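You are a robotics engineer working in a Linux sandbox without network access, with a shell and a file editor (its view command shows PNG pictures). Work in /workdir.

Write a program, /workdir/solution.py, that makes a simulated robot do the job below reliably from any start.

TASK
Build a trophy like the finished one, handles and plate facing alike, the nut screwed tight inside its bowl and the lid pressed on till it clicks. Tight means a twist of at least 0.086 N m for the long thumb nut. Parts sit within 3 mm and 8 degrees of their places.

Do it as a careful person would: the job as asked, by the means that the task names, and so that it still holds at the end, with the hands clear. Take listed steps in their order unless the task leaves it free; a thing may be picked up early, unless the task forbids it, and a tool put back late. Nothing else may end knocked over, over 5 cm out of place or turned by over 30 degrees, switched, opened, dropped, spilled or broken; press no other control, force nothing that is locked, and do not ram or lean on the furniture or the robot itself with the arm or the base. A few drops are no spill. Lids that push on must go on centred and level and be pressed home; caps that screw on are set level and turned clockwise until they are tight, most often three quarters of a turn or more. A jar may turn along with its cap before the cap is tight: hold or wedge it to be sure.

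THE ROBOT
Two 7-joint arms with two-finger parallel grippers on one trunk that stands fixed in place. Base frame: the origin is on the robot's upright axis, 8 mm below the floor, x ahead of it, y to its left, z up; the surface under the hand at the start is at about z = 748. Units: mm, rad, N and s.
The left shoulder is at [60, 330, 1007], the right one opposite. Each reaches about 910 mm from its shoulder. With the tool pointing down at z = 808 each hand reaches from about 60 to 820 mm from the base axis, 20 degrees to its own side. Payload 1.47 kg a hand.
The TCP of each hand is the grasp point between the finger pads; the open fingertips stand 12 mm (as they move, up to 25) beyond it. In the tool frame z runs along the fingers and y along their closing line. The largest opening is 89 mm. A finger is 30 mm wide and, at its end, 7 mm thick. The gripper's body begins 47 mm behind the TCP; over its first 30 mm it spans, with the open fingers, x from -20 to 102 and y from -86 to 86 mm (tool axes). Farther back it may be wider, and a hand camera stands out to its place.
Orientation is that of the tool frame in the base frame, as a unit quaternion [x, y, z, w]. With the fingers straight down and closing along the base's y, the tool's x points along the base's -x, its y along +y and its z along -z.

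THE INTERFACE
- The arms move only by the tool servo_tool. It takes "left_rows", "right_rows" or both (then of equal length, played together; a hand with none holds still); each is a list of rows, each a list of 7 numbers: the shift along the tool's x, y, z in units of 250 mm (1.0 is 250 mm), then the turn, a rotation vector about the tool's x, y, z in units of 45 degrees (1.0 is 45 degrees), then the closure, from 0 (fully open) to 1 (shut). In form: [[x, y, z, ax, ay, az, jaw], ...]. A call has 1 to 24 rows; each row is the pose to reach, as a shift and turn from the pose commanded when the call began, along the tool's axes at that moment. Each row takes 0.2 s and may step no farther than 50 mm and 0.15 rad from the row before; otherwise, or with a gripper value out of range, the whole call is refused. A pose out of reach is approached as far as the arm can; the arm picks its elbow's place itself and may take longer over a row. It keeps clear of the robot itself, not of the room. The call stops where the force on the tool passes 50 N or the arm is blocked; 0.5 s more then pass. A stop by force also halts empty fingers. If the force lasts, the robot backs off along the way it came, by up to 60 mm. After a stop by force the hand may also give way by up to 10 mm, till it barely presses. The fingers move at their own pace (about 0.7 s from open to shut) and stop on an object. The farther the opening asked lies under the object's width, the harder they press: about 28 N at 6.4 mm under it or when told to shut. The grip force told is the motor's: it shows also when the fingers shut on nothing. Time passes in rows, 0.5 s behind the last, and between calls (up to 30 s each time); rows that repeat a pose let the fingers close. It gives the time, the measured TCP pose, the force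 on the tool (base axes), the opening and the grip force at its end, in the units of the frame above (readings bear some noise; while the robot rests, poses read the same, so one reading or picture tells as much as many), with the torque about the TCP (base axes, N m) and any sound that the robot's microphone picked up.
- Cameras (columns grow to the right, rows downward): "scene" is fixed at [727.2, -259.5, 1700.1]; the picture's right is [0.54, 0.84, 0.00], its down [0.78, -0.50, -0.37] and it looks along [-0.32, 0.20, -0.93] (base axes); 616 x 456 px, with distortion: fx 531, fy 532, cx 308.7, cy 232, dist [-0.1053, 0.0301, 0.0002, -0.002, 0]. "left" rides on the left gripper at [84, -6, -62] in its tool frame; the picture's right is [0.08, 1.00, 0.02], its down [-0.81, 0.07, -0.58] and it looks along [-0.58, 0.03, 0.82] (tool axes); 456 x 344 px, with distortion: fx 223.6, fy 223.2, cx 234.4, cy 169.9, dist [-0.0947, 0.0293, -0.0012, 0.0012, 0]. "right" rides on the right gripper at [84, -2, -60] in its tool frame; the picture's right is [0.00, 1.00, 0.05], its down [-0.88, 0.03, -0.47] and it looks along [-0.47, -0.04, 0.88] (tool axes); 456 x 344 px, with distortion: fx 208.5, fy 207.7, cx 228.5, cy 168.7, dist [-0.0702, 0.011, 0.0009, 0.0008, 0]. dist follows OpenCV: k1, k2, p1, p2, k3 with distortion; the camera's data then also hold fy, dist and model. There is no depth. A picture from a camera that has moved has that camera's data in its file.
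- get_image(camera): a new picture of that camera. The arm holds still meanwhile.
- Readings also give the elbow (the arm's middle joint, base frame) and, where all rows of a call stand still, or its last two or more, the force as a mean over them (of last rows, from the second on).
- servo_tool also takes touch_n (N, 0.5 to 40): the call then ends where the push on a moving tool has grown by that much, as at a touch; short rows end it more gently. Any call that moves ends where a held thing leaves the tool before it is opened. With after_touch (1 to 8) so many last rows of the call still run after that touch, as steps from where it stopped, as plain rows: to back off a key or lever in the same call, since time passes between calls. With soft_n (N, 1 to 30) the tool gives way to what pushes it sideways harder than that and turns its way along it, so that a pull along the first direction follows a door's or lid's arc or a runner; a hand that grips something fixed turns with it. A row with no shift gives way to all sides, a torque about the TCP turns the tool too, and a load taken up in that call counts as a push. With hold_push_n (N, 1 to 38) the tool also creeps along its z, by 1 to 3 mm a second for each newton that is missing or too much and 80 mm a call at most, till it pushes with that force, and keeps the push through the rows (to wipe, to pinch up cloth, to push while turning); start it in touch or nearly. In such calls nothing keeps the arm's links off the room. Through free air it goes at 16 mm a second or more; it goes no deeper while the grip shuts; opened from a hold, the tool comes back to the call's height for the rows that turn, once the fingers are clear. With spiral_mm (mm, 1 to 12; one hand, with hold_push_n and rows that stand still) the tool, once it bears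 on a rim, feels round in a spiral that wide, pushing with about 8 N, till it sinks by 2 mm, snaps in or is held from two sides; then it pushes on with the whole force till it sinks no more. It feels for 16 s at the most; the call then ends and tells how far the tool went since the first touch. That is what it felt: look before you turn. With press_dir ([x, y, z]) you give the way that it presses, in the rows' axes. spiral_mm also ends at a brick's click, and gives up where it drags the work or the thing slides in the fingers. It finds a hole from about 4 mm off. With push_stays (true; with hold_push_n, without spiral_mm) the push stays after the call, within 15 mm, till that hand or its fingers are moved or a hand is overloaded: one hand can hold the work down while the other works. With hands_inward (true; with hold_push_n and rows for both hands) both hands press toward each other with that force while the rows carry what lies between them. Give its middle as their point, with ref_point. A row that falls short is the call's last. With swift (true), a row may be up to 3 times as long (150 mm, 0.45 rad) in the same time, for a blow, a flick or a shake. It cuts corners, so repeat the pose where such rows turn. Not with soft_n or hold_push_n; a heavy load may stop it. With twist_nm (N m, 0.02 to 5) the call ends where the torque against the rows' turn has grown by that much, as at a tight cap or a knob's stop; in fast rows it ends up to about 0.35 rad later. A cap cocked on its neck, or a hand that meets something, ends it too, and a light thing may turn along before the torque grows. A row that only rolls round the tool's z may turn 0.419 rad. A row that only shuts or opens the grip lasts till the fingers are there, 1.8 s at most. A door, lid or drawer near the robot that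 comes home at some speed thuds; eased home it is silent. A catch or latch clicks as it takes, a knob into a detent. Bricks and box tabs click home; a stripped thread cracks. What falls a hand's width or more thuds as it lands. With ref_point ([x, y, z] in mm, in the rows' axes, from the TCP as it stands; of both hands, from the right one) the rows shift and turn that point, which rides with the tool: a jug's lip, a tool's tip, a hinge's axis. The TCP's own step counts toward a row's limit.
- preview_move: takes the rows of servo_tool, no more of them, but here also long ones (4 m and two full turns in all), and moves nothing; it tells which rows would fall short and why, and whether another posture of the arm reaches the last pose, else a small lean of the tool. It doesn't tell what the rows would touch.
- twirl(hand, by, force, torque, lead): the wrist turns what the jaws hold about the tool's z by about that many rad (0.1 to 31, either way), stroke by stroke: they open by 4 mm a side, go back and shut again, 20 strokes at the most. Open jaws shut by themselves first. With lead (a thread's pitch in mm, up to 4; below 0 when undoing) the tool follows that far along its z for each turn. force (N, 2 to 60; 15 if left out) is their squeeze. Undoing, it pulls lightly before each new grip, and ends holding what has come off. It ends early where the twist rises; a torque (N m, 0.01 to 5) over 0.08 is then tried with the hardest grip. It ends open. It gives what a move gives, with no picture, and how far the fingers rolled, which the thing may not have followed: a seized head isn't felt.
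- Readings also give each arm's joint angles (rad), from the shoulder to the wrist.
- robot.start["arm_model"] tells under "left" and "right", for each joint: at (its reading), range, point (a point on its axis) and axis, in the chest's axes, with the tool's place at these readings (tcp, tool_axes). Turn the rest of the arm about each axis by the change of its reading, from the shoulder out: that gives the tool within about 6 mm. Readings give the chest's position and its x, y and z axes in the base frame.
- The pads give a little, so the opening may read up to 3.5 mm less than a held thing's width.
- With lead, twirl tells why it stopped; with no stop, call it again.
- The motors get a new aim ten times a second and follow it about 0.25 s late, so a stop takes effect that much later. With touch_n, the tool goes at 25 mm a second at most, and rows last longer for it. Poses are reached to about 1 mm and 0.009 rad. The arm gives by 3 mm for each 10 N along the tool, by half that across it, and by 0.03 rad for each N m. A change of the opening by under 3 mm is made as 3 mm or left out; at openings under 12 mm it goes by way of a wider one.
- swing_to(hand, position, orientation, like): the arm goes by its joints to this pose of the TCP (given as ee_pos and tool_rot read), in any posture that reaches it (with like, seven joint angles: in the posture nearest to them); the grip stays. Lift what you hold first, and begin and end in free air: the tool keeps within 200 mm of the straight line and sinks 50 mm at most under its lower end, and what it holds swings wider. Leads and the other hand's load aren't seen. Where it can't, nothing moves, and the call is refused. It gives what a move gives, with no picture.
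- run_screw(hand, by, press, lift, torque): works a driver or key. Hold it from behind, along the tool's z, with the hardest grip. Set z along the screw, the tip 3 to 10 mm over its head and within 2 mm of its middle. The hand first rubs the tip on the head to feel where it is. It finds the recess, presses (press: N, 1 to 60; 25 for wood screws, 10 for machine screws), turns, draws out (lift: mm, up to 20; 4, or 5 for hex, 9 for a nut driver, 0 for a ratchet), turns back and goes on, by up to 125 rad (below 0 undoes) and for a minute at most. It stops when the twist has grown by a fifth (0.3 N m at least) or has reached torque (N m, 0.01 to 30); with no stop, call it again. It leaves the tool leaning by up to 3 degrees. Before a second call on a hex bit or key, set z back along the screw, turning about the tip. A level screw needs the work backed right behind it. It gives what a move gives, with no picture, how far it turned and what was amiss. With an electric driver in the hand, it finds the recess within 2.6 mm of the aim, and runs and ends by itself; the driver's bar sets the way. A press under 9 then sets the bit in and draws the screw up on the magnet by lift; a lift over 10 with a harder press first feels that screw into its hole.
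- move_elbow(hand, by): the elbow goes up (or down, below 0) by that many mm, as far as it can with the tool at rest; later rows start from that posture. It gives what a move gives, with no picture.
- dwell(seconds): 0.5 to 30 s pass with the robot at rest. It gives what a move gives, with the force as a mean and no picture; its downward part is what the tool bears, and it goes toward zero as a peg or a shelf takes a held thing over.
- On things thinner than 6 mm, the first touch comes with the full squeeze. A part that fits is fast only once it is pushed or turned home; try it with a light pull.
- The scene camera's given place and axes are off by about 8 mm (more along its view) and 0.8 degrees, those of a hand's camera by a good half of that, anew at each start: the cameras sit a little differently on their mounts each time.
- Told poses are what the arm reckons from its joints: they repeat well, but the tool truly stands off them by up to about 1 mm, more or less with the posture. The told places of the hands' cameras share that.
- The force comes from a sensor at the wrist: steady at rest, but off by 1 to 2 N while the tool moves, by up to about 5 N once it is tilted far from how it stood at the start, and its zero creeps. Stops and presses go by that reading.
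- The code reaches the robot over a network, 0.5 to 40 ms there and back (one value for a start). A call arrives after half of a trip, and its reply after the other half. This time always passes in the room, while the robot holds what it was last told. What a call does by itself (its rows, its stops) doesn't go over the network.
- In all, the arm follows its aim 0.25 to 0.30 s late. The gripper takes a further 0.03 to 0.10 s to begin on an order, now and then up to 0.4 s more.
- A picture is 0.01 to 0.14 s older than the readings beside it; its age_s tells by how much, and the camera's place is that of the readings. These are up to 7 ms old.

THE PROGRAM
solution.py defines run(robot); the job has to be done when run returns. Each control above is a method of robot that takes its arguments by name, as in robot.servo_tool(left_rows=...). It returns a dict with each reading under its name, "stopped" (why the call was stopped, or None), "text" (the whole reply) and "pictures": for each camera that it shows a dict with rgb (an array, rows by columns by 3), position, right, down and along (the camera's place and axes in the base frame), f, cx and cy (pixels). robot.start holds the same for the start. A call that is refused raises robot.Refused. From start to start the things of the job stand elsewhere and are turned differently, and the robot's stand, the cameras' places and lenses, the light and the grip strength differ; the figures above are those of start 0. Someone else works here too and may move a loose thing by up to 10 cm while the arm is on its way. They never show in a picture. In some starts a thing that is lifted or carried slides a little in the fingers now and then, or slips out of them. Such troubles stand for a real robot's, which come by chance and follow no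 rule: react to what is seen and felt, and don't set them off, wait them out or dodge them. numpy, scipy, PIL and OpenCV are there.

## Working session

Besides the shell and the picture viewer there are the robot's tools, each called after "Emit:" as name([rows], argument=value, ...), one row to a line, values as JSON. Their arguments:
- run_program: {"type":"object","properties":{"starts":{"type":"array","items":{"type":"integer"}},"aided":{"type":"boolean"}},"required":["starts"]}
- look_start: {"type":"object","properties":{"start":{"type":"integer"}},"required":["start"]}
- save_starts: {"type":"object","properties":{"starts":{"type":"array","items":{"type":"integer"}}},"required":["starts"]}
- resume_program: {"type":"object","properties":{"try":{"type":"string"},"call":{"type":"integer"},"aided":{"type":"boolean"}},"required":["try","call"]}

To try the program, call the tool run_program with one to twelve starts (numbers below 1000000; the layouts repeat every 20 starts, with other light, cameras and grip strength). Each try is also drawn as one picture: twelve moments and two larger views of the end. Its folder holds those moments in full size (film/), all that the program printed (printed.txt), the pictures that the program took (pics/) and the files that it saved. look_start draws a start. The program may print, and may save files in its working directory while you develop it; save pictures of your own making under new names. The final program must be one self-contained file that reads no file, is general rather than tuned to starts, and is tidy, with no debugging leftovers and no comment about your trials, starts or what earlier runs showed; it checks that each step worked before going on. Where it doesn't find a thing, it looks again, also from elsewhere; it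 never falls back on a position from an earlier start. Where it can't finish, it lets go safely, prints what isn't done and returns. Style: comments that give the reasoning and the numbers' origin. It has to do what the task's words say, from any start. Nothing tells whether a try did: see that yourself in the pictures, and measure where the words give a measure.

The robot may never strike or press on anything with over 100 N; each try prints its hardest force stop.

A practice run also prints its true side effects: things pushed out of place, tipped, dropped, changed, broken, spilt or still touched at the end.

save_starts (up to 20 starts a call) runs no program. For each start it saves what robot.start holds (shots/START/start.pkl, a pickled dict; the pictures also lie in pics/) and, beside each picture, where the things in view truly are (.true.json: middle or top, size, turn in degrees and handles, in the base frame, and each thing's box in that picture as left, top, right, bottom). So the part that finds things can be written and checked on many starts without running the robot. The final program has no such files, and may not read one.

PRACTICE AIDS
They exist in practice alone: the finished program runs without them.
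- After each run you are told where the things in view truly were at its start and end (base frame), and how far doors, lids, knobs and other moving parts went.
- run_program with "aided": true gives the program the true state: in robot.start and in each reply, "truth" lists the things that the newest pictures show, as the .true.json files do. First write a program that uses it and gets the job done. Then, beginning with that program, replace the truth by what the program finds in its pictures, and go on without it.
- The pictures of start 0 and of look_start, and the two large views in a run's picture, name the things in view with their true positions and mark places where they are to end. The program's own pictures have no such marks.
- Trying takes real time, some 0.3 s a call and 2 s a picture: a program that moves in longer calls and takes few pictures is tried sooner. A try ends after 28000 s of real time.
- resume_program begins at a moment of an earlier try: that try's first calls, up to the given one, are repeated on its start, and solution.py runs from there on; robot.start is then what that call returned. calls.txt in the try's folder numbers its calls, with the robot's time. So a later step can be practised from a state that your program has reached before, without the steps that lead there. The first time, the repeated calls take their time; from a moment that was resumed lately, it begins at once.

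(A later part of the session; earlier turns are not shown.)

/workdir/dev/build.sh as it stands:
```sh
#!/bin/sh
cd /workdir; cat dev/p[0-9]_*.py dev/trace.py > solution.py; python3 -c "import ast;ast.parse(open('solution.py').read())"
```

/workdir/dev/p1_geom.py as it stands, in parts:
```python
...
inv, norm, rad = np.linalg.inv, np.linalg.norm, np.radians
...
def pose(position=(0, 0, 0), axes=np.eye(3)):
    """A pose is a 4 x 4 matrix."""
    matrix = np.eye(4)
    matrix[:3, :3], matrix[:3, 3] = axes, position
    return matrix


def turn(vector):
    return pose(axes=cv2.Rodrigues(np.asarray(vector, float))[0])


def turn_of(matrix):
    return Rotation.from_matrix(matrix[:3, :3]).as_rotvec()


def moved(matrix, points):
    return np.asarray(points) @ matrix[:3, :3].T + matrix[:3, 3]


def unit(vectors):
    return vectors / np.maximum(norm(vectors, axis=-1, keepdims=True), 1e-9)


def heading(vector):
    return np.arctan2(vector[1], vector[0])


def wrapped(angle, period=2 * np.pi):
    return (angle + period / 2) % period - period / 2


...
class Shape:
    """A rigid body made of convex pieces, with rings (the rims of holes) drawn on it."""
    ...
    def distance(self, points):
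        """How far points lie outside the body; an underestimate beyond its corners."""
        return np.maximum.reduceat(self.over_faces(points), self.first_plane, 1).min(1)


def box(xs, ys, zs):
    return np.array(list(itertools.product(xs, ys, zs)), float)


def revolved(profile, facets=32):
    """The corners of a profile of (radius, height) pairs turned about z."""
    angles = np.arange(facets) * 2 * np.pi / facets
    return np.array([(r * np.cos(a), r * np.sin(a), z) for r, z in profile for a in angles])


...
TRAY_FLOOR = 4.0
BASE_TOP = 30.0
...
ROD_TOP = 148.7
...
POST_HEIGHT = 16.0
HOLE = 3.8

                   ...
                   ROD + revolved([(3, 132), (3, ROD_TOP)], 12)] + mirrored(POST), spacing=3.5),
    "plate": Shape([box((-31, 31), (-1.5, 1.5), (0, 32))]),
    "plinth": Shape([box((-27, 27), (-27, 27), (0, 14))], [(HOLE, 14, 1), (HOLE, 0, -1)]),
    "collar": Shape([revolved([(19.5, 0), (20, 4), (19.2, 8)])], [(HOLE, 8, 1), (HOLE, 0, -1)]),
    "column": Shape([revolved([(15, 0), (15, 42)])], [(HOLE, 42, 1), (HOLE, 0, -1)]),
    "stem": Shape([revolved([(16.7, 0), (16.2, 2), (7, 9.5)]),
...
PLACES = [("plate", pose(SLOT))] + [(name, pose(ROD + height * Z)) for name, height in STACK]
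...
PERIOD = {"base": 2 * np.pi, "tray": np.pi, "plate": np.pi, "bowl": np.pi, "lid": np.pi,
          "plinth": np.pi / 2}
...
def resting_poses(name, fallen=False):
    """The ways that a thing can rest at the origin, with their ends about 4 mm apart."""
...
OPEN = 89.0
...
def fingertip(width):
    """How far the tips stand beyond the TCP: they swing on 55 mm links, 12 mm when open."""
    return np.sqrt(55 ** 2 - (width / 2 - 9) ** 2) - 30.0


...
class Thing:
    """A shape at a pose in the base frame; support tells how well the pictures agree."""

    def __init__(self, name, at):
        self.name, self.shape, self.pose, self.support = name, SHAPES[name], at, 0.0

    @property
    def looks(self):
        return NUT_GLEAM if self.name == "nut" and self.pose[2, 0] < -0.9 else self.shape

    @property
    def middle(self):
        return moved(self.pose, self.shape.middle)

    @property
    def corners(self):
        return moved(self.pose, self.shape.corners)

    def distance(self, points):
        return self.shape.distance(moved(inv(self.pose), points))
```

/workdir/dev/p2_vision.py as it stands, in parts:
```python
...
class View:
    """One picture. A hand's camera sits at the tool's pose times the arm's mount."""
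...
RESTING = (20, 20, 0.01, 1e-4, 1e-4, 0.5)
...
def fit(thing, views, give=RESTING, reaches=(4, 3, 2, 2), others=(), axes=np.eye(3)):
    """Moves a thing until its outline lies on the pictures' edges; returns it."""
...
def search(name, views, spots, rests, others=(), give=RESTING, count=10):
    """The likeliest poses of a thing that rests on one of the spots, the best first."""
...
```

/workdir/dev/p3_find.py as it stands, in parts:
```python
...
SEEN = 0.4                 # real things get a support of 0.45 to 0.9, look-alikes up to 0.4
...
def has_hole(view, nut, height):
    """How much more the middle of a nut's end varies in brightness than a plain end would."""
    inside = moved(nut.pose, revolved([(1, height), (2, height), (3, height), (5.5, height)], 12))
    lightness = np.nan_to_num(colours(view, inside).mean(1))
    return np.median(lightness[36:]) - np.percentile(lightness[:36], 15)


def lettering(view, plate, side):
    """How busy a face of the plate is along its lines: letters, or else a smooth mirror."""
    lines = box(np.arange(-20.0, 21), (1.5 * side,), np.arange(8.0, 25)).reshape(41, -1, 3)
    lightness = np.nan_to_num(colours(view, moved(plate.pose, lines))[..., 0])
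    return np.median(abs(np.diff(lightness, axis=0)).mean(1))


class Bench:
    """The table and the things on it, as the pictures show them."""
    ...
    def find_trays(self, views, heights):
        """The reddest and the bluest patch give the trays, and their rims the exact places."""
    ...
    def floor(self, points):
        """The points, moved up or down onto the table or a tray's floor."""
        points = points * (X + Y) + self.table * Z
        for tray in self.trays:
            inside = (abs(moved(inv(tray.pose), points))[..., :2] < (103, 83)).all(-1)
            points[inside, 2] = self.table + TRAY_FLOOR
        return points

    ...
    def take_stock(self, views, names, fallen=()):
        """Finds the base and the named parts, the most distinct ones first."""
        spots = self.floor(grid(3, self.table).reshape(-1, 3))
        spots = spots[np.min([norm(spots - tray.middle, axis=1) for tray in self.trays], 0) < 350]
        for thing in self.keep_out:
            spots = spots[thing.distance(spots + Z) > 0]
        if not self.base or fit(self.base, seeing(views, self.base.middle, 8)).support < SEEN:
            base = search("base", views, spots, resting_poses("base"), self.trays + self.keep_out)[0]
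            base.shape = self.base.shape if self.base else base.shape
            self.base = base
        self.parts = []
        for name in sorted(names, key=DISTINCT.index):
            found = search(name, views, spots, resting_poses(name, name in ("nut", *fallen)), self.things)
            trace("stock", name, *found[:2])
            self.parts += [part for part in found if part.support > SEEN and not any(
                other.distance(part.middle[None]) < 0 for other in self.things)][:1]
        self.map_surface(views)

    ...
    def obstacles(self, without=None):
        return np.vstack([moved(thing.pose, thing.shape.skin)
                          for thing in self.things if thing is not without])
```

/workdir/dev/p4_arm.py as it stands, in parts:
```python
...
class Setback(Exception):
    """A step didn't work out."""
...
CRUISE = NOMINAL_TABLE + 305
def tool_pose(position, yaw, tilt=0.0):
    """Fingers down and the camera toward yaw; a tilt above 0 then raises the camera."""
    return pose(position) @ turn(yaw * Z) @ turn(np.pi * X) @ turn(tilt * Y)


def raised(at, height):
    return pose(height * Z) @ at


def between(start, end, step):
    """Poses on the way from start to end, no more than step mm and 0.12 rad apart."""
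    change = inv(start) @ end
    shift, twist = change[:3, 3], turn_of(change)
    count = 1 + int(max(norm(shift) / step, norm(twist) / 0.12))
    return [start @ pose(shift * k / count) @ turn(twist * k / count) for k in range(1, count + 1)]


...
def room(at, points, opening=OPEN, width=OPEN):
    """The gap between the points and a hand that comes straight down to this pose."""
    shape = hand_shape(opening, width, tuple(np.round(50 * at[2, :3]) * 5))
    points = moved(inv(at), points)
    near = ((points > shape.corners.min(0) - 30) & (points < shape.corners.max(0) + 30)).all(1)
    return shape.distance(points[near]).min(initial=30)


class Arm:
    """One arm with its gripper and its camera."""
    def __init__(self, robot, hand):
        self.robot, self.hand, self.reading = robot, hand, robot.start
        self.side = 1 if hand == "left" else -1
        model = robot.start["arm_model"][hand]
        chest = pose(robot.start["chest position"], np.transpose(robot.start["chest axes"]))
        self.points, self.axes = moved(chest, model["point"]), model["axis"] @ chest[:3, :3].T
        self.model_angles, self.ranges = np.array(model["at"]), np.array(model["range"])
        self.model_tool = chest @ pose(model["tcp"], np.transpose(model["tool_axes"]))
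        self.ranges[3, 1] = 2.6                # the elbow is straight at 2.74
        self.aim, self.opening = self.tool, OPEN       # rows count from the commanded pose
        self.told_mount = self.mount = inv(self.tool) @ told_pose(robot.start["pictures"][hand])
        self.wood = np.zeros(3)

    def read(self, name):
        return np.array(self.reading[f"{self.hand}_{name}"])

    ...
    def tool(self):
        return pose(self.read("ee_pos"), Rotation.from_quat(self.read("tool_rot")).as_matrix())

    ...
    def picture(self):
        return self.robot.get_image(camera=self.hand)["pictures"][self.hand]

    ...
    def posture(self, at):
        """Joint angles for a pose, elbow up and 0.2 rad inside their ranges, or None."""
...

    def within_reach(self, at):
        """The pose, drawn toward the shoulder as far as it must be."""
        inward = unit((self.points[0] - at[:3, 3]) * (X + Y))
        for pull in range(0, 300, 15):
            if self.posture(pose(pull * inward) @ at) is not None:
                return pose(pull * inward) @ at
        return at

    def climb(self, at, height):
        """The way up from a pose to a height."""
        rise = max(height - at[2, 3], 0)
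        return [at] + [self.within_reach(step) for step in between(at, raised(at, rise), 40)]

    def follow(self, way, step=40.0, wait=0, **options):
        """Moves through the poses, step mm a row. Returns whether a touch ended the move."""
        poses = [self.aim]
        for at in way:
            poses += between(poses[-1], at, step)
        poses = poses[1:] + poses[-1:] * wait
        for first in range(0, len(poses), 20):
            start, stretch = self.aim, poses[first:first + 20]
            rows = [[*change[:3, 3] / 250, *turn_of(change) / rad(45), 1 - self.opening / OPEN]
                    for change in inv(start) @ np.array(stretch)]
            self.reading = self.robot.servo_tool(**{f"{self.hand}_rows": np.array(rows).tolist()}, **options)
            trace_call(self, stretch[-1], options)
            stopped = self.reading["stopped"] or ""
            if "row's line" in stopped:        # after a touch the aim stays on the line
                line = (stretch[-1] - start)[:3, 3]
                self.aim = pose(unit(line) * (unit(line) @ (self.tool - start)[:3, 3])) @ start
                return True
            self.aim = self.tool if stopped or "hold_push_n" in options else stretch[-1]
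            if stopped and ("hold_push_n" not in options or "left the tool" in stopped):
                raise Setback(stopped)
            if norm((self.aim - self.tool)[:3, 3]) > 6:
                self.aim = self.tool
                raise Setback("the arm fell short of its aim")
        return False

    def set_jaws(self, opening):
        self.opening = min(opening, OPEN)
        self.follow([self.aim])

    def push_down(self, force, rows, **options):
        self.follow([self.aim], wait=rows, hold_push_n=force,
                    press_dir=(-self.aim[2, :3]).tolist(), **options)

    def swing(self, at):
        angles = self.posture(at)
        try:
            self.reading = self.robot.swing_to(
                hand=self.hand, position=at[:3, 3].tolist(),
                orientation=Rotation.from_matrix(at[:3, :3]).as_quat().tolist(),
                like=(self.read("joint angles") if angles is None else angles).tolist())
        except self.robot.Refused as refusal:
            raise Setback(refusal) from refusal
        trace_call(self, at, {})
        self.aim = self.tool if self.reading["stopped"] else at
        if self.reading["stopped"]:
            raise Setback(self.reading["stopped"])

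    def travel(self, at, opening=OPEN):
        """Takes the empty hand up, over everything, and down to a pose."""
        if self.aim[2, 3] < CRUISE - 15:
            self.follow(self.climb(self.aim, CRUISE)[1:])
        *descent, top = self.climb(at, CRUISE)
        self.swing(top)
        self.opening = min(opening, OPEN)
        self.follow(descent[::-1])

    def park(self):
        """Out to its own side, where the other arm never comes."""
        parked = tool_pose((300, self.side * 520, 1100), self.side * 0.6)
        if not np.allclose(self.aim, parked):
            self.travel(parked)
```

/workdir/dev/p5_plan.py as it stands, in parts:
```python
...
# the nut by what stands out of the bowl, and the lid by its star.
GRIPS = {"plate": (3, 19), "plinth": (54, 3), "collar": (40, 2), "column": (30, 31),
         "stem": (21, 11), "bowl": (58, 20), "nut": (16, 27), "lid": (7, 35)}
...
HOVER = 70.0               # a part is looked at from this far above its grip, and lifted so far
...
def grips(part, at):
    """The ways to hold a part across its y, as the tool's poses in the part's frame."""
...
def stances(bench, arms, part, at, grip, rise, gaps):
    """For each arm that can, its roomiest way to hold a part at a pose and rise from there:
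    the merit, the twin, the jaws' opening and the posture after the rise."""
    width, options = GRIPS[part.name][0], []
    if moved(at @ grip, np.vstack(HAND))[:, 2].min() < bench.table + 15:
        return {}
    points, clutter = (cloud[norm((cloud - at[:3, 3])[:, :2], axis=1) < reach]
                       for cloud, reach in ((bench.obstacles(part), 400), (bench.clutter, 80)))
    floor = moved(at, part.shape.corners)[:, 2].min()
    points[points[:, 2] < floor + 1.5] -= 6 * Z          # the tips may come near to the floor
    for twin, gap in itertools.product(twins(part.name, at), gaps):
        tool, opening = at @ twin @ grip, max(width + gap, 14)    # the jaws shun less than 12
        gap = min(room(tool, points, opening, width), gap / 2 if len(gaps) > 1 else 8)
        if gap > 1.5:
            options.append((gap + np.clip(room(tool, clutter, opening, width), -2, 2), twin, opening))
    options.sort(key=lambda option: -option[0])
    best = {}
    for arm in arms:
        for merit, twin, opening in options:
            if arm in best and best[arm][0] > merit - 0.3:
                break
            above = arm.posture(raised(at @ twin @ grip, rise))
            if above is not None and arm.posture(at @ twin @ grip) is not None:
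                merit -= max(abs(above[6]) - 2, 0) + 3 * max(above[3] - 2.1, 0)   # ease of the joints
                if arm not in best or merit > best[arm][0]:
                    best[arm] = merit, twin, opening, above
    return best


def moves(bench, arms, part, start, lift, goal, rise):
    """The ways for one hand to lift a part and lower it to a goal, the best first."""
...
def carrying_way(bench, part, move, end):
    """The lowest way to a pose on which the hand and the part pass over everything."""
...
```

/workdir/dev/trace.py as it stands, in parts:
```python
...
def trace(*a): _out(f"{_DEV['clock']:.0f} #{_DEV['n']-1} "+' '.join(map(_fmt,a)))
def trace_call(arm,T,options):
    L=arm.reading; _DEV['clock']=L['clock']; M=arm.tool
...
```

```bash
cd /workdir && python3 - <<'EOF'
p='/workdir/dev/p1_geom.py'; s=open(p).read()
s=s.replace("box((-31, 31), (-1.5, 1.5), (0, 32))","box((-30.5, 30.5), (-1.5, 1.5), (0, 32))").replace("box((-27, 27), (-27, 27), (0, 14))","box((-26.5, 26.5), (-26.5, 26.5), (0, 14))")
s=s.replace("[(19.5, 0), (20, 4), (19.2, 8)]","[(20.4, 0), (21, 4), (20.1, 8)]").replace("[(15, 0), (15, 42)]","[(15.6, 0), (15.6, 42)]").replace("HOLE = 3.8","HOLE = 3.7")
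open(p,'w').write(s)

p='/workdir/dev/p3_find.py'; s=open(p).read()
s=s.replace('''        return np.vstack([moved(thing.pose, thing.shape.skin)
                          for thing in self.things if thing is not without])
''','''        return np.vstack([moved(thing.pose, thing.shape.skin) for thing in self.others(without)]
                         + self.felt)
''')
s=s.replace('''    @property
    def things(self):
        return self.trays + self.keep_out + [self.base] + self.parts
''','''    def others(self, without=None):
        return [thing for thing in self.trays + self.keep_out + [self.base] + self.parts
                if thing is not without]
''').replace("self.things","self.others()")
s=s.replace("        self.parts = []\n        for name in sorted","        self.parts, self.felt = [], []             # felt: where fingers met something unseen\n        for name in sorted")
s=s.replace('''        """The points, moved up or down onto the table or a tray's floor."""
        points = points * (X + Y) + self.table * Z
        for tray in self.trays:
            inside = (abs(moved(inv(tray.pose), points))[..., :2] < (103, 83)).all(-1)
            points[inside, 2] = self.table + TRAY_FLOOR
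''','''        """The points, moved up or down onto the table, a tray's floor or the base."""
        points = points * (X + Y) + self.table * Z
        levels = [(tray, (103, 83), TRAY_FLOOR) for tray in self.trays]
        for thing, half_size, height in levels + [(self.base, (45, 55), BASE_TOP)] * bool(self.base):
            inside = (abs(moved(inv(thing.pose), points))[..., :2] < half_size).all(-1)
            points[inside, 2] = self.table + height
''')
open(p,'w').write(s)

p='/workdir/dev/p4_arm.py'; s=open(p).read()
old=s[s.index("    def follow(self"):s.index("    def set_jaws")]
s=s.replace(old,'''    def servo(self, poses, **options):
        """One call with a row for each pose. Returns whether a touch ended it."""
        start = self.aim
        rows = np.array([[*change[:3, 3] / 250, *turn_of(change) / rad(45), 1 - self.opening / OPEN]
                         for change in inv(start) @ np.array(poses)])
        self.reading = self.robot.servo_tool(**{f"{self.hand}_rows": rows.tolist()}, **options)
        trace_call(self, poses[-1], options)
        stopped = self.reading["stopped"] or ""
        if "row's line" in stopped:            # after a touch the aim stays on the line
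            way = unit((poses[-1] - start)[:3, 3])
            self.aim = pose(way * (way @ (self.tool - start)[:3, 3])) @ start
            return True
        self.aim = self.tool if stopped or "hold_push_n" in options else poses[-1]
        if stopped and ("hold_push_n" not in options or "left the tool" in stopped):
            raise Setback(stopped)
        return False

    def follow(self, way, step=40.0, **options):
        """Moves through the poses, step mm a row. Returns whether a touch ended the move."""
        for _ in range(3):
            poses = [at for ends in zip([self.aim] + way, way) for at in between(*ends, step)]
            if any(self.servo(poses[k:k + 20], **options) for k in range(0, len(poses), 20)):
                return True
            error = inv(self.aim) @ self.tool
            if norm(error[:3, 3]) < 2.5 and norm(turn_of(error)) < 0.025:
                return False
            self.aim, way = self.tool, way[-1:]       # a push leaves the true aim elsewhere
        self.shunned += way
        raise Setback("the arm fell short of its aim")

    def lower(self, height, step):
        """Goes down to a height, or till it bears on something: a mere brush doesn't last."""
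        before = np.inf
        while before - self.aim[2, 3] > 1:
            before = self.aim[2, 3]
            if not self.follow([raised(self.aim, height - before)], step, touch_n=3.5):
                return False
        return True

''')
s=s.replace('''        self.follow([self.aim])
''','''        self.servo([self.aim])
''').replace('''        self.follow([self.aim], wait=rows, hold_push_n=force,
                    press_dir=(-self.aim[2, :3]).tolist(), **options)''','''        self.servo(poses, hold_push_n=force, press_dir=(-self.aim[2, :3]).tolist(), **options)''').replace("def push_down(self, force, rows, **options)","def push_down(self, force, poses, **options)")
s=s.replace('''            raise Setback(refusal) from refusal''','''            self.shunned.append(at)
            raise Setback(refusal) from refusal''')
s=s.replace('''        *descent, top = self.climb(at, CRUISE)
        self.swing(top)
        self.opening = min(opening, OPEN)
        self.follow(descent[::-1])
''','''        descent = self.climb(at, CRUISE)[::-1]
        self.swing(descent[0])
        if opening != self.opening or at[2, 3] < CRUISE:
            self.opening = opening
            self.follow(descent)
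''')
s=s.replace('''    def within_reach(self, at):''','''    def reaches(self, *poses):
        """Whether the joints allow these poses, and the robot hasn't balked at the like."""
        return not any(norm((at - other)[:2, 3]) < 80 and norm(turn_of(inv(at) @ other)) < 0.25
                       for at in poses for other in self.shunned
                       ) and all(self.posture(at) is not None for at in poses)

    def within_reach(self, at):''')
s=s.replace("        self.wood = np.zeros(3)\n","        self.wood, self.shunned = np.zeros(3), []\n").replace("self.opening = min(opening, OPEN)","self.opening = opening")
open(p,'w').write(s)

p='/workdir/dev/p5_plan.py'; s=open(p).read()
s=s.replace('"collar": (40, 2), "column": (30, 31)','"collar": (41.5, 2), "column": (31.5, 31)').replace("if gap > 1.5:","if gap > 1:")
s=s.replace("and arm.posture(at @ twin @ grip) is not None:","and arm.reaches(at @ twin @ grip):")
open(p,'w').write(s)
EOF
cat > dev/p6_task.py <<'EOF'
# ----------------------------------------------------------------------- the job

# Where the left hand takes its pictures (x, y, yaw and tilt in degrees); the right mirrors it.
SURVEY = [(440, 470, 0, 30), (440, 250, 0, 30), (440, 30, 0, 30),
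          (560, 120, -90, 10), (520, 200, -165, 10), (560, 330, 90, 10)]
NUT_TRAVEL = 6.0           # from resting on the thread to tight: six turns of 1 mm
ABOVE = 35.0               # from this far over the rod, the camera sees its tip past the part


def entry_height(name):
    """The height above the table at which a part's foot meets what guides it."""
    return {"plate": BASE_TOP + POST_HEIGHT, "lid": 162.0}.get(name, ROD_TOP)


def is_upright(part):
    return part.pose[2, 2] > 0.9


class Builder:
    def __init__(self, robot):
        self.arms = [Arm(robot, "left"), Arm(robot, "right")]
        self.todo = list(PLACES)
        self.bench = self.held = None

    # ---- looking

    def go(self, arm, at, opening=OPEN):
        """Takes an empty hand to a pose, with the other one out of its way."""
        for other in self.arms:
            if other is not arm:
                other.park()
        arm.travel(at, opening)

    def widest(self, at, least):
        """How far the jaws may open here, to give the camera a free view."""
        points = self.bench.obstacles()
        return max([least] + [width for width in (50, OPEN) if room(at, points, width, least) > 10])

    def survey(self):
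        fingers, views = [], []
        for arm in self.arms:
            pictures = []
            for x, y, yaw, tilt in SURVEY:
                self.go(arm, tool_pose((x, arm.side * y, CRUISE), arm.side * rad(yaw), rad(tilt)))
                pictures.append(arm.picture())
            views += [View(picture, arm, OPEN) for picture in pictures]
            # In the mean of all pictures only the fingers stay sharp.
            mean = np.uint8(np.mean([picture["rgb"] for picture in pictures], 0))
            fingers.append(View(dict(pictures[0], rgb=mean), arm, OPEN))
        if self.bench is None:
            self.bench = Bench(fingers, views)
        else:
            self.bench.find_trays(views, np.zeros(1))
            names = [name for name, _ in self.todo]
            self.bench.take_stock(views, names, names)
        trace("SURVEY", self.bench.table, *self.bench.trays, self.bench.base)

    def look_at(self, point, bearing, distance=170):
        """A picture of a point from about 60 degrees above it, and from about this side."""
        points = self.bench.obstacles()
        arms = sorted(self.arms, key=lambda arm: norm(arm.aim[:3, 3] - point))
        for slack, farther, arm, (yaw, tilt) in itertools.product(
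                rad((0, 20, -20, 40, -40)), (0, 40, 90), arms, rad([(0, 0), (180, 60)])):
            at = tool_pose(0, bearing + slack + yaw, tilt)
            at[:3, 3] = point - moved(at @ arm.mount, (distance + farther) * Z)
            if at[2, 3] > self.bench.table + 70 and room(at, points) > 15 and arm.reaches(at):
                self.go(arm, at)
                return arm.view()
        raise Setback("no camera can get near")

    def forget(self, part, why):
        self.bench.parts = [other for other in self.bench.parts if other is not part]
        raise Setback(f"the {part.name} {why}")

    def confirm(self, part, views, earlier=()):
        """Corrects a part's pose by closer pictures, or forgets it if it isn't there."""
        others = self.bench.others(part)
        probe = fit(Thing(part.name, part.pose), views, RESTING, (8, 6, 4, 3, 2), others)
        trace("confirm", probe)
        if probe.support < 0.3:
            self.forget(part, "isn't where it was")
        part.pose = fit(part if earlier else probe, [*views, *earlier], others=others).pose

    def inspect(self, part):
        """Looks at both sides of the plate or of a lying nut to tell which is which."""
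        axis = {"plate": Y, "nut": Z}[part.name]
        views = [self.look_at(part.middle, heading(part.pose[:3, :3] @ (side * axis))) for side in (-1, 1)]
        self.confirm(part, views)
        if part.name == "plate":
            marks = [lettering(view, part, side) for view, side in zip(views, (-1, 1))]
        else:
            marks = [has_hole(view, part, height) for view, height in zip(views, (0, 40))]
        if marks[1] > marks[0]:
            middle = pose(part.shape.middle)
            part.pose = part.pose @ middle @ turn(np.pi * np.roll(axis, 1)) @ inv(middle)
        trace("inspect", np.array(marks) * 100, part)
        return views

    def hold_of(self, part, move, view):
        """How the part really sits in the fingers: it can slide and swing between the pads."""
        part.pose = view.tool @ inv(move.hold)
        trace("expected", part)
        fit(part, [view], (3, 0.1, 0.3, 1e-4, 0.003, 1e-4), (6, 4, 3, 2, 2), axes=view.tool[:3, :3])
        trace("in hand", part, moved(inv(view.tool), part.middle) - moved(inv(move.hold), part.shape.middle))
        return inv(part.pose) @ view.tool

    def find_base(self, view, part):
        base = self.bench.base
        before = base.pose
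        fit(base, [view], RESTING, (6, 4, 3, 2, 2), [part])
        trace("base", base)
        if base.support < 0.35:
            base.pose, self.bench.parts = before, []
            raise Setback("the base isn't where it was")

    def check_seat(self, part, place, view):
        """Makes sure that a part that was let go sits within its 3 mm and 8 degrees."""
        base = self.bench.base
        part.pose = base.pose @ place
        self.find_base(view, part)
        seat, steps = base.pose @ place, np.arange(-2.0, 3)
        found = search(part.name, [view], seat[:3, 3] + box(steps, steps, (0,)),
                       [pose(axes=seat[:3, :3]) @ rest for rest in resting_poses(part.name)])
        trace("placed", *found)
        if not found or fit(found[0], [view], others=[base]).support < 0.33:
            self.forget(part, "isn't on the trophy")
        part.pose = found[0].pose
        error = inv(seat) @ part.pose
        twist = wrapped(turn_of(error)[2], PERIOD[part.name]) if part.name in PERIOD else 0
        if norm(error[:2, 3]) > 2.7 or abs(twist) > rad(5):
            raise Setback(f"the {part.name} sits askew")

    # ---- handling

    def pick(self, part, move, lift, views):
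        arm, width = move.arm, GRIPS[part.name][0]
        above = raised(part.pose @ move.hold, lift)
        self.go(arm, above, self.widest(above, move.opening))
        self.confirm(part, [arm.view()], views)
        take, arm.opening = part.pose @ move.hold, move.opening
        arm.follow([arm.aim, raised(take, lift)])
        if arm.lower(take[2, 3], 4) and arm.aim[2, 3] > take[2, 3] + 1:
            self.bench.felt.append(moved(arm.aim, box((-10, 10), (-arm.width / 2 - 4, arm.width / 2 + 4),
                                                      (fingertip(arm.width),))))
            raise Setback(f"the hand met something on its way to the {part.name}")
        self.confirm(part, [arm.view()], views)
        arm.set_jaws(0)
        trace("gripped", arm.width)
        if abs(arm.width - width) > min(4.5, width / 2):
            arm.set_jaws(move.opening)
            self.forget(part, "wasn't between the jaws")
        self.held = part, move, part.pose, lift
        arm.follow([raised(arm.aim, 15)], 5)
        arm.follow([raised(arm.aim, lift - 15)], 15)

    def set_down(self, part, move, rest, rise):
        arm = move.arm
        arm.follow(carrying_way(self.bench, part, move, raised(rest @ move.hold, rise)), 30)
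        arm.lower((rest @ move.hold)[2, 3] - 3, 3)
        arm.set_jaws(max(GRIPS[part.name][0] + 8, 14))
        part.pose, self.held = rest, None
        arm.follow([raised(arm.aim, rise)], 20)

    def thread(self, part, move, place):
        """Carries the held part over its place, feels it onto the rod or into the slot,
        and lowers it until it bears."""
        arm, base = move.arm, self.bench.base
        entry = entry_height(part.name) - place[2, 3]
        arm.follow(carrying_way(self.bench, part, move,
                                raised(base.pose @ place @ move.twin @ move.hold, entry + ABOVE)), 30)
        for _ in range(3):
            view = arm.view()
            hold = self.hold_of(part, move, view)
            self.find_base(view, part)
            seat = base.pose @ place @ move.twin @ hold
            inside = seat[2, 3] + max(entry - 5, 2.5)
            arm.follow([raised(seat, entry + 5)], 10)
            if arm.lower(inside, 1.5):
                trace("CAUGHT", arm.tool[2, 3] - seat[2, 3] - entry)
                arm.push_down(5, [arm.aim] * 3, spiral_mm=4)
                trace("spiral", (arm.tool - seat)[:3, 3] - entry * Z)
            if arm.aim[2, 3] < inside + 0.5:
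                arm.lower(seat[2, 3] - 4, 3)
                trace("seated", (arm.tool - seat)[:3, 3])
                if arm.aim[2, 3] < seat[2, 3] + 3:
                    return
            arm.follow([raised(arm.aim, seat[2, 3] + entry + ABOVE - arm.aim[2, 3])], 5)
        raise Setback(f"the {part.name} doesn't go down to its place")

    def mount(self, part, move, place):
        arm, seat = move.arm, self.bench.base.pose @ place
        try:
            self.thread(part, move, place)
            if part.name == "lid":
                self.press_lid(arm)
        except Setback:
            # What slips out right over the rod may have slid down to its place.
            if arm.width > 1 or norm((arm.aim @ inv(move.hold) - seat)[:2, 3]) > 10:
                raise
        arm.set_jaws(max(GRIPS[part.name][0] + 8, 14))
        self.held = None
        clear = self.bench.table + entry_height(part.name) + ABOVE + move.hold[2, 3]
        arm.follow([raised(arm.aim, clear - arm.aim[2, 3])], 15)
        if part.name == "plate":
            self.check_seat(part, place, self.look_at(seat[:3, 3], heading(-seat[:3, 1]), 200))
        elif part.name != "nut":
            arm.set_jaws(self.widest(arm.aim, arm.opening))
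            self.check_seat(part, place, arm.view())

    def press_lid(self, arm):
        for force in (12, 20, 28, 38):
            arm.push_down(force, [arm.aim] * 8)
            if "snap" in arm.reading["text"]:
                return trace("SNAP", force)
        raise Setback("the lid didn't click")

    def tighten(self, nut, place):
        base = self.bench.base
        nut.pose = base.pose @ place
        grip = next(grips(nut, nut.pose))
        options = stances(self.bench, self.arms, nut, nut.pose, grip, 25, (16,))
        if not options:
            raise Setback("no hand reaches the nut from above")
        arm = max(options, key=lambda arm: options[arm][0])
        hold = options[arm][1] @ grip
        self.go(arm, arm.within_reach(raised(nut.pose @ hold, 45)))
        self.check_seat(nut, place, arm.view())
        at, arm.opening = base.pose @ place @ hold, 34
        arm.follow([arm.aim, raised(at, 25)])
        arm.lower(at[2, 3], 4)
        arm.set_jaws(0)
        trace("gripped", arm.width)
        arm.push_down(4, [arm.aim] * 5)
        for _ in range(4):
            arm.reading = arm.robot.twirl(hand=arm.hand, by=30, force=20, torque=0.12, lead=1.0)
            arm.aim, arm.opening = arm.tool, arm.width
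            trace_call(arm, at, {})
            if arm.reading["stopped"]:
                break
        trace("twirled", arm.reading["stopped"], (arm.tool - at)[:3, 3])
        arm.follow([raised(arm.aim, 30)], 10)
        arm.set_jaws(OPEN)
        view = arm.view()
        bowl = fit(Thing("bowl", base.pose @ PLACES[-3][1]), [view], RESTING, (6, 4, 3, 2, 2), [nut])
        trace("tight", bowl, nut, base)

    def slide_clear(self, part):
        """Drags a flat part out of a tray's corner with a fingertip's corner in its hole.
        Returns whether there was room to gain."""
        bench = self.bench
        points = np.vstack([bench.obstacles(part), bench.clutter - 10 * Z])
        points = points[norm(points - part.middle, axis=1) < 150]
        ways = np.array([np.linspace(0, shift, 6) for shift in revolved([(15, 0), (25, 0)], 16)])
        gaps = np.array([[part.distance(points - shift).min(initial=30) for shift in way] for way in ways])
        best = (gaps[:, -1] + 3 * gaps.min(1)).argmax()
        if gaps[best, 0] > 12 or gaps[best, -1] < gaps[best, 0] + 4:
            return False
        shift, points = ways[best, -1], bench.obstacles(part)
        for slack, side, arm in itertools.product(rad((0, 45, -45, 90, -90, 135, -135, 180)), (1, -1), self.arms):
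            hook = (tool_pose(0, heading(-shift) + slack, rad(35)) @ turn(side * rad(28) * X)
                    @ pose((15, -7 * side, -fingertip(0))))
            at = pose(moved(part.pose, 2 * part.shape.middle)) @ hook
            ends = at, pose(shift) @ at, raised(at, HOVER)
            if all(room(end, points, 0, 0) > 2 for end in ends) and arm.reaches(*ends):
                break
        else:
            return False
        self.go(arm, ends[2], self.widest(ends[2], 0))
        self.confirm(part, [arm.view()])
        at, arm.opening = pose(moved(part.pose, 2 * part.shape.middle)) @ hook, 0
        arm.follow([arm.aim, raised(at, 40)])
        arm.lower(at[2, 3] - 6, 2.5)
        trace("hook", (arm.tool - at)[:3, 3], np.degrees(slack))
        if abs(arm.aim[2, 3] - at[2, 3] + 2) < 3.5:
            arm.push_down(5, between(arm.aim, pose(shift) @ arm.aim, 2))
        arm.follow([raised(arm.aim, HOVER)], 20)
        arm.set_jaws(self.widest(arm.aim, 0))
        view, steps = arm.view(), np.arange(-30.0, 31, 1.5)
        found = search(part.name, [view], part.pose[:3, 3] + shift / 2 + box(steps, steps, (0,)),
                       resting_poses(part.name), bench.others(part))
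        if not found or found[0].support < SEEN:
            self.forget(part, "was lost from sight")
        trace("SLID", shift, found[0].middle - part.middle, found[0], *bench.trays)
        part.pose = found[0].pose
        return True

    def relay(self, part, goal, rise, views):
        """Puts a part down on a bare spot from where one hand can finish with it."""
        bench = self.bench
        reach = np.max([norm((bench.bare[:, :3] - arm.points[0])[:, :2], axis=1) for arm in self.arms], 0)
        merit = np.minimum(bench.bare[:, 3] - part.shape.radius, 20) - np.maximum(reach - 600, 0) / 5
        foot = part.middle * (X + Y) + part.corners[:, 2].min() * Z
        period = PERIOD.get(part.name, 0.1) if is_upright(part) and part.name != "plate" else 2 * np.pi
        for _ in range(4):
            spot = bench.bare[merit.argmax(), :3]
            trace("RELAY", bench.bare[merit.argmax()], merit.max())
            merit[norm(bench.bare[:, :3] - spot, axis=1) < 60] = -np.inf
            plans = []
            for yaw in np.arange(0, period, rad(30)):
                rest = pose(spot) @ turn(yaw * Z) @ pose(-foot) @ part.pose
                first = moves(bench, self.arms, part, part.pose, HOVER, rest, HOVER)
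                second = first and moves(bench, self.arms, part, rest, HOVER, goal, rise)
                if second:
                    plans.append((first[0].merit + second[0].merit, first[0], rest))
            if plans:
                _, move, rest = max(plans, key=lambda plan: plan[0])
                self.pick(part, move, HOVER, views)
                return self.set_down(part, move, rest @ move.twin, HOVER)
        self.forget(part, "can't be gripped where it is")

    def advance(self):
        """Takes one step toward getting the next part onto the trophy."""
        name, place = self.todo[0]
        if not self.bench or all(part.name != name for part in self.bench.parts):
            return self.survey()
        bench, views = self.bench, []
        parts = [part for part in bench.parts if part.name == name]
        if name == "plate" or (name == "nut" and not is_upright(parts[0])):
            views = self.inspect(parts[0])
        rest = raised(place, NUT_TRAVEL if name == "nut" else 0)
        goal, rise = bench.base.pose @ rest, entry_height(name) - rest[2, 3] + ABOVE
        askew = [part for part in parts if norm((part.pose - goal)[:3, 3]) < 10]
        lift = rise if askew else HOVER
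        plans = [(move, part) for part in askew or parts
                 for move in moves(bench, self.arms, part, part.pose, lift, goal, rise)[:1]]
        if not plans:
            if name not in ("collar", "plinth") or not self.slide_clear(parts[0]):
                self.relay(parts[0], goal, rise, views)
            return
        move, part = max(plans, key=lambda plan: plan[0].merit)
        trace("MOVE", part, move.arm.hand, move.merit, np.degrees(np.arcsin(move.hold[2, 0])), move.opening)
        self.pick(part, move, lift, views)
        self.mount(part, move, rest)
        if name == "nut":
            self.tighten(part, rest)
        bench.parts.remove(part)
        bench.base.shape = Shape(bench.base.shape.pieces + [moved(place, piece) for piece in part.shape.pieces],
                                 spacing=3.5)
        self.todo.pop(0)

    def free_hands(self):
        """After a setback: puts back what is still held, and lifts the hands clear."""
        if self.held:
            part, move, rest, lift = self.held
            self.bench.parts = [other for other in self.bench.parts if other.name != part.name]
            if move.arm.width > 1:
                self.set_down(part, move._replace(postures=(move.arm.read("joint angles"), move.postures[0])), rest, lift)
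            self.held = None
        for arm in self.arms:
            arm.follow(arm.climb(arm.aim, CRUISE))


def run(robot):
    builder = Builder(robot)
    tries = collections.Counter()
    while builder.todo and tries[len(builder.todo)] < 7:
        tries[len(builder.todo)] += 1
        try:
            builder.advance()
        except Setback as setback:
            print("SETBACK", builder.todo[0][0], str(setback)[:70])
            trace("SETBACK", setback)
            builder.free_hands()
    print("left", len(builder.todo))
    for arm in builder.arms:
        arm.park()
EOF
dev/build.sh
```

```text
(no output)
```

Emit:
run_program(starts=[0,21,22,27,38,13], aided=true)

```text
start 0: the program ran to its end; ended at 705 s after 301 calls; force stops 0; side effects: none; picture: runs/016_start0/film.png
truly, at the start (base frame, mm): marble trophy base middle [603.0, -88.0, 822.0], turned -99.0 degrees; trophy plate middle [500.0, -176.0, 768.0], turned -170.0 degrees; trophy plinth middle [450.0, -261.0, 759.0], turned -85.0 degrees; trophy collar middle [521.0, -303.0, 756.0], turned -66.0 degrees; trophy column middle [569.0, -240.0, 773.0], turned -73.0 degrees; trophy collar middle [583.0, 75.0, 756.0], turned -75.0 degrees; trophy stem middle [591.0, 134.0, 764.0], turned -155.0 degrees; trophy bowl middle [510.0, 115.0, 770.0], turned -132.0 degrees; long thumb nut middle [552.0, 209.0, 760.0], turned -40.0 degrees; star lid middle [466.0, -424.0, 778.0], turned 21.0 degrees; red trophy parts tray middle [499.0, -251.0, 757.0], turned 56.0 degrees; blue trophy parts tray middle [543.0, 158.0, 755.0], turned 81.0 degrees; paint brush middle [637.0, -316.0, 753.0], turned 74.0 degrees; paint brush middle [684.0, -310.0, 753.0], turned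 77.0 degrees
truly, at the end (base frame, mm): marble trophy base middle [603.0, -88.0, 822.0], turned -99.0 degrees; trophy plate middle [562.0, -82.0, 794.0], turned -99.0 degrees; trophy plinth middle [617.0, -90.0, 785.0], turned 171.0 degrees; trophy collar middle [617.0, -91.0, 796.0], turned -145.0 degrees; trophy column middle [617.0, -91.0, 821.0], turned -172.0 degrees; trophy collar middle [583.0, 75.0, 756.0], turned -75.0 degrees; trophy stem middle [591.0, 134.0, 764.0], turned -155.0 degrees; trophy bowl middle [510.0, 115.0, 770.0], turned -132.0 degrees; long thumb nut middle [552.0, 209.0, 760.0], turned -40.0 degrees; star lid middle [466.0, -424.0, 778.0], turned 21.0 degrees; blunt pencil middle [574.0, -561.0, 751.0], turned 88.0 degrees
SETBACK plate the plate isn't where it was
SETBACK collar the collar can't be gripped where it is
SETBACK collar the collar can't be gripped where it is
SETBACK collar the collar can't be gripped where it is
SETBACK collar the collar can't be gripped where it is
left 5
clock 705 real 1419 pics 105

start 21: the program ran to its end; ended at 353 s after 143 calls; force stops 0; side effects: none; picture: runs/016_start21/film.png
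truly, at the start (base frame, mm): marble trophy base middle [624.0, -101.0, 823.0], turned -5.0 degrees; trophy plate middle [516.0, -262.0, 769.0], turned 145.0 degrees; trophy plinth middle [506.0, -158.0, 760.0], turned -171.0 degrees; trophy collar middle [412.0, -175.0, 757.0], turned 67.0 degrees; trophy column middle [419.0, -284.0, 774.0], turned -67.0 degrees; trophy collar middle [512.0, 245.0, 757.0], turned 39.0 degrees; trophy stem middle [540.0, 149.0, 765.0], turned -150.0 degrees; trophy bowl middle [594.0, 209.0, 771.0], turned -93.0 degrees; long thumb nut middle [472.0, -397.0, 757.0], turned -9.0 degrees; star lid middle [612.0, 113.0, 783.0], turned -128.0 degrees; red trophy parts tray middle [470.0, -232.0, 758.0], turned -83.0 degrees; paint brush middle [610.0, -299.0, 754.0], turned 83.0 degrees; blue trophy parts tray middle [567.0, 168.0, 756.0], turned -90.0 degrees; blunt pencil middle [569.0, -571.0, 752.0], turned 71.0 degrees; paint brush middle [648.0, -295.0, 754.0], turned 81.0 degrees; blunt pencil middle [604.0, -562.0, 752.0], turned 77.0 degrees
truly, at the end (base frame, mm): marble trophy base middle [624.0, -101.0, 823.0], turned -5.0 degrees; trophy plate middle [620.0, -142.0, 795.0], turned -5.0 degrees; trophy plinth middle [506.0, -158.0, 760.0], turned -171.0 degrees; trophy collar middle [412.0, -175.0, 757.0], turned 67.0 degrees; trophy column middle [419.0, -284.0, 774.0], turned -67.0 degrees; trophy collar middle [512.0, 245.0, 757.0], turned 39.0 degrees; trophy stem middle [540.0, 149.0, 765.0], turned -150.0 degrees; trophy bowl middle [594.0, 209.0, 771.0], turned -93.0 degrees; long thumb nut middle [472.0, -397.0, 757.0], turned -9.0 degrees; star lid middle [612.0, 113.0, 783.0], turned -128.0 degrees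; blunt pencil middle [569.0, -571.0, 752.0], turned 71.0 degrees
SETBACK plinth the plinth can't be gripped where it is
SETBACK plinth the plinth can't be gripped where it is
SETBACK plinth the plinth can't be gripped where it is
SETBACK plinth the plinth can't be gripped where it is
left 8
clock 353 real 891 pics 54

start 22: the program ran to its end; ended at 640 s after 263 calls; force stops 0; side effects: none; picture: runs/016_start22/film.png
truly, at the start (base frame, mm): marble trophy base middle [471.0, 63.0, 811.0], turned -14.0 degrees; trophy plate middle [550.0, -146.0, 757.0], turned 159.0 degrees; trophy plinth middle [520.0, -60.0, 748.0], turned 112.0 degrees; trophy collar middle [433.0, -104.0, 745.0], turned 148.0 degrees; trophy column middle [478.0, -148.0, 762.0], turned -103.0 degrees; trophy collar middle [328.0, 307.0, 745.0], turned -75.0 degrees; trophy stem middle [343.0, 235.0, 753.0], turned -14.0 degrees; trophy bowl middle [414.0, 288.0, 759.0], turned 147.0 degrees; long thumb nut middle [379.0, 194.0, 749.0], turned 56.0 degrees; star lid middle [539.0, -295.0, 767.0], turned 101.0 degrees; red trophy parts tray middle [499.0, -127.0, 746.0], turned -74.0 degrees; paint brush middle [632.0, -88.0, 742.0], turned 119.0 degrees; blue trophy parts tray middle [390.0, 258.0, 744.0], turned -81.0 degrees; paint brush middle [698.0, -136.0, 742.0], turned 110.0 degrees; finished trophy middle [443.0, 509.0, 846.0], turned -93.0 degrees
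truly, at the end (base frame, mm): marble trophy base middle [472.0, 63.0, 811.0], turned -14.0 degrees; trophy plate middle [461.0, 22.0, 783.0], turned -14.0 degrees; trophy plinth middle [475.0, 78.0, 774.0], turned -14.0 degrees; trophy collar middle [476.0, 77.0, 785.0], turned 15.0 degrees; trophy column middle [475.0, 77.0, 810.0], turned -88.0 degrees; trophy collar middle [475.0, 77.0, 835.0], turned -98.0 degrees; trophy stem middle [475.0, 77.0, 851.0], turned -14.0 degrees; trophy bowl middle [475.0, 77.0, 881.0], turned -14.0 degrees; long thumb nut middle [475.0, 77.0, 894.0], turned -58.0 degrees; star lid middle [475.0, 77.0, 923.0], turned -14.0 degrees; finished trophy middle [443.0, 509.0, 846.0], turned -93.0 degrees
truly, parts that move: glue gun stand switch turns from -12 (shut) to 12 (open) degrees: -12 at the start, -12 to -12 on the way, -12 at the end
left 0
clock 640 real 888 pics 53

start 27: the program ran to its end; ended at 1118 s after 477 calls; force stops 0; side effects: none; picture: runs/016_start27/film.png
truly, at the start (base frame, mm): marble trophy base middle [568.0, 40.0, 823.0], turned -172.0 degrees; trophy plate middle [543.0, -117.0, 768.0], turned 172.0 degrees; trophy plinth middle [554.0, -172.0, 759.0], turned 71.0 degrees; trophy collar middle [645.0, -170.0, 756.0], turned 164.0 degrees; trophy column middle [626.0, -114.0, 773.0], turned 177.0 degrees; trophy collar middle [608.0, 207.0, 756.0], turned 176.0 degrees; trophy stem middle [627.0, 270.0, 764.0], turned -150.0 degrees; trophy bowl middle [525.0, 233.0, 770.0], turned 161.0 degrees; long thumb nut middle [556.0, 303.0, 760.0], turned 69.0 degrees; star lid middle [610.0, -301.0, 779.0], turned 24.0 degrees; red trophy parts tray middle [592.0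, -140.0, 757.0], turned 93.0 degrees; blue trophy parts tray middle [581.0, 264.0, 755.0], turned 80.0 degrees; finished trophy middle [648.0, 514.0, 857.0], turned -102.0 degrees; paint brush middle [726.0, -155.0, 754.0], turned 86.0 degrees; paint brush middle [751.0, -123.0, 754.0], turned 86.0 degrees
truly, at the end (base frame, mm): marble trophy base middle [569.0, 40.0, 823.0], turned -172.0 degrees; trophy plate middle [563.0, 81.0, 794.0], turned -172.0 degrees; trophy plinth middle [571.0, 26.0, 785.0], turned 8.0 degrees; trophy collar middle [571.0, 25.0, 796.0], turned -81.0 degrees; trophy stem middle [571.0, 25.0, 862.0], turned 47.0 degrees; trophy bowl middle [571.0, 26.0, 892.0], turned -171.0 degrees; long thumb nut middle [548.0, 301.0, 761.0], turned 160.0 degrees; star lid middle [610.0, -301.0, 779.0], turned 24.0 degrees
truly, parts that move: sharpener crank turns from 0 (shut) to 360 (open) degrees: -0 at the start, -0 to -0 on the way, -0 at the end; glue gun stand switch turns from -12 (shut) to 12 (open) degrees: -12 at the start, -12 to -12 on the way, -12 at the end
SETBACK nut the nut doesn't go down to its place
SETBACK nut the nut doesn't go down to its place
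SETBACK nut the nut doesn't go down to its place
SETBACK nut the nut doesn't go down to its place
left 2
clock 1118 real 1805 pics 106

start 38: the program ran to its end; ended at 371 s after 156 calls; force stops 0; side effects: none; picture: runs/016_start38/film.png
truly, at the start (base frame, mm): marble trophy base middle [696.0, -94.0, 814.0], turned -59.0 degrees; trophy plate middle [502.0, -249.0, 760.0], turned -82.0 degrees; trophy plinth middle [497.0, -341.0, 751.0], turned 11.0 degrees; trophy collar middle [587.0, -351.0, 748.0], turned 92.0 degrees; trophy column middle [574.0, -218.0, 765.0], turned 178.0 degrees; trophy collar middle [656.0, 10.0, 748.0], turned -73.0 degrees; trophy stem middle [671.0, 114.0, 756.0], turned -34.0 degrees; trophy bowl middle [582.0, 62.0, 762.0], turned 114.0 degrees; long thumb nut middle [566.0, -477.0, 748.0], turned 120.0 degrees; star lid middle [585.0, 145.0, 775.0], turned -63.0 degrees; red trophy parts tray middle [538.0, -274.0, 749.0], turned 92.0 degrees; paint brush middle [695.0, -357.0, 746.0], turned 83.0 degrees; blue trophy parts tray middle [622.0, 101.0, 747.0], turned 75.0 degrees; paint brush middle [736.0, -353.0, 746.0], turned 85.0 degrees
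truly, at the end (base frame, mm): marble trophy base middle [696.0, -94.0, 814.0], turned -59.0 degrees; trophy plate middle [660.0, -115.0, 786.0], turned -59.0 degrees; trophy plinth middle [497.0, -341.0, 751.0], turned 11.0 degrees; trophy collar middle [587.0, -351.0, 748.0], turned 92.0 degrees; trophy column middle [574.0, -218.0, 765.0], turned 178.0 degrees; trophy collar middle [656.0, 10.0, 748.0], turned -73.0 degrees; trophy stem middle [671.0, 114.0, 756.0], turned -34.0 degrees; trophy bowl middle [582.0, 62.0, 762.0], turned 114.0 degrees; long thumb nut middle [566.0, -477.0, 748.0], turned 120.0 degrees; star lid middle [585.0, 145.0, 775.0], turned -63.0 degrees
SETBACK plate the arm fell short of its aim
SETBACK plinth the plinth can't be gripped where it is
SETBACK plinth the plinth can't be gripped where it is
SETBACK plinth the plinth can't be gripped where it is
SETBACK plinth the plinth can't be gripped where it is
left 8
clock 371 real 909 pics 55

start 13: the program ran to its end; ended at 832 s after 348 calls; force stops 0; side effects: none; picture: runs/016_start13/film.png
truly, at the start (base frame, mm): marble trophy base middle [609.0, -8.0, 805.0], turned 75.0 degrees; trophy plate middle [497.0, -158.0, 751.0], turned 77.0 degrees; trophy plinth middle [514.0, -286.0, 742.0], turned -29.0 degrees; trophy collar middle [595.0, -245.0, 739.0], turned -144.0 degrees; trophy column middle [586.0, -184.0, 756.0], turned 142.0 degrees; trophy collar middle [508.0, 141.0, 739.0], turned -164.0 degrees; trophy stem middle [549.0, 224.0, 747.0], turned 166.0 degrees; trophy bowl middle [442.0, 180.0, 753.0], turned 167.0 degrees; long thumb nut middle [610.0, -334.0, 739.0], turned 29.0 degrees; star lid middle [482.0, 260.0, 765.0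], turned 91.0 degrees; red trophy parts tray middle [544.0, -218.0, 740.0], turned 99.0 degrees; paint brush middle [710.0, -273.0, 736.0], turned 102.0 degrees; paint brush middle [732.0, -225.0, 736.0], turned 96.0 degrees; blunt pencil middle [709.0, -519.0, 734.0], turned 93.0 degrees; blunt pencil middle [758.0, -494.0, 734.0], turned 92.0 degrees; blue trophy parts tray middle [509.0, 216.0, 738.0], turned 76.0 degrees
truly, at the end (base frame, mm): marble trophy base middle [609.0, -8.0, 805.0], turned 75.0 degrees; trophy plate middle [649.0, -19.0, 777.0], turned 75.0 degrees; trophy plinth middle [595.0, -4.0, 768.0], turned 75.0 degrees; trophy collar middle [595.0, -4.0, 779.0], turned 137.0 degrees; trophy column middle [596.0, -4.0, 804.0], turned -141.0 degrees; trophy collar middle [596.0, -4.0, 829.0], turned -174.0 degrees; trophy stem middle [595.0, -5.0, 845.0], turned -105.0 degrees; trophy bowl middle [595.0, -5.0, 875.0], turned 74.0 degrees; long thumb nut middle [595.0, -4.0, 888.0], turned 68.0 degrees; star lid middle [595.0, -5.0, 917.0], turned 74.0 degrees; finished trophy middle [557.0, 394.0, 839.0], turned -104.0 degrees
SETBACK nut the hand met something on its way to the nut
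SETBACK nut the nut can't be gripped where it is
left 0
clock 832 real 1159 pics 75
```

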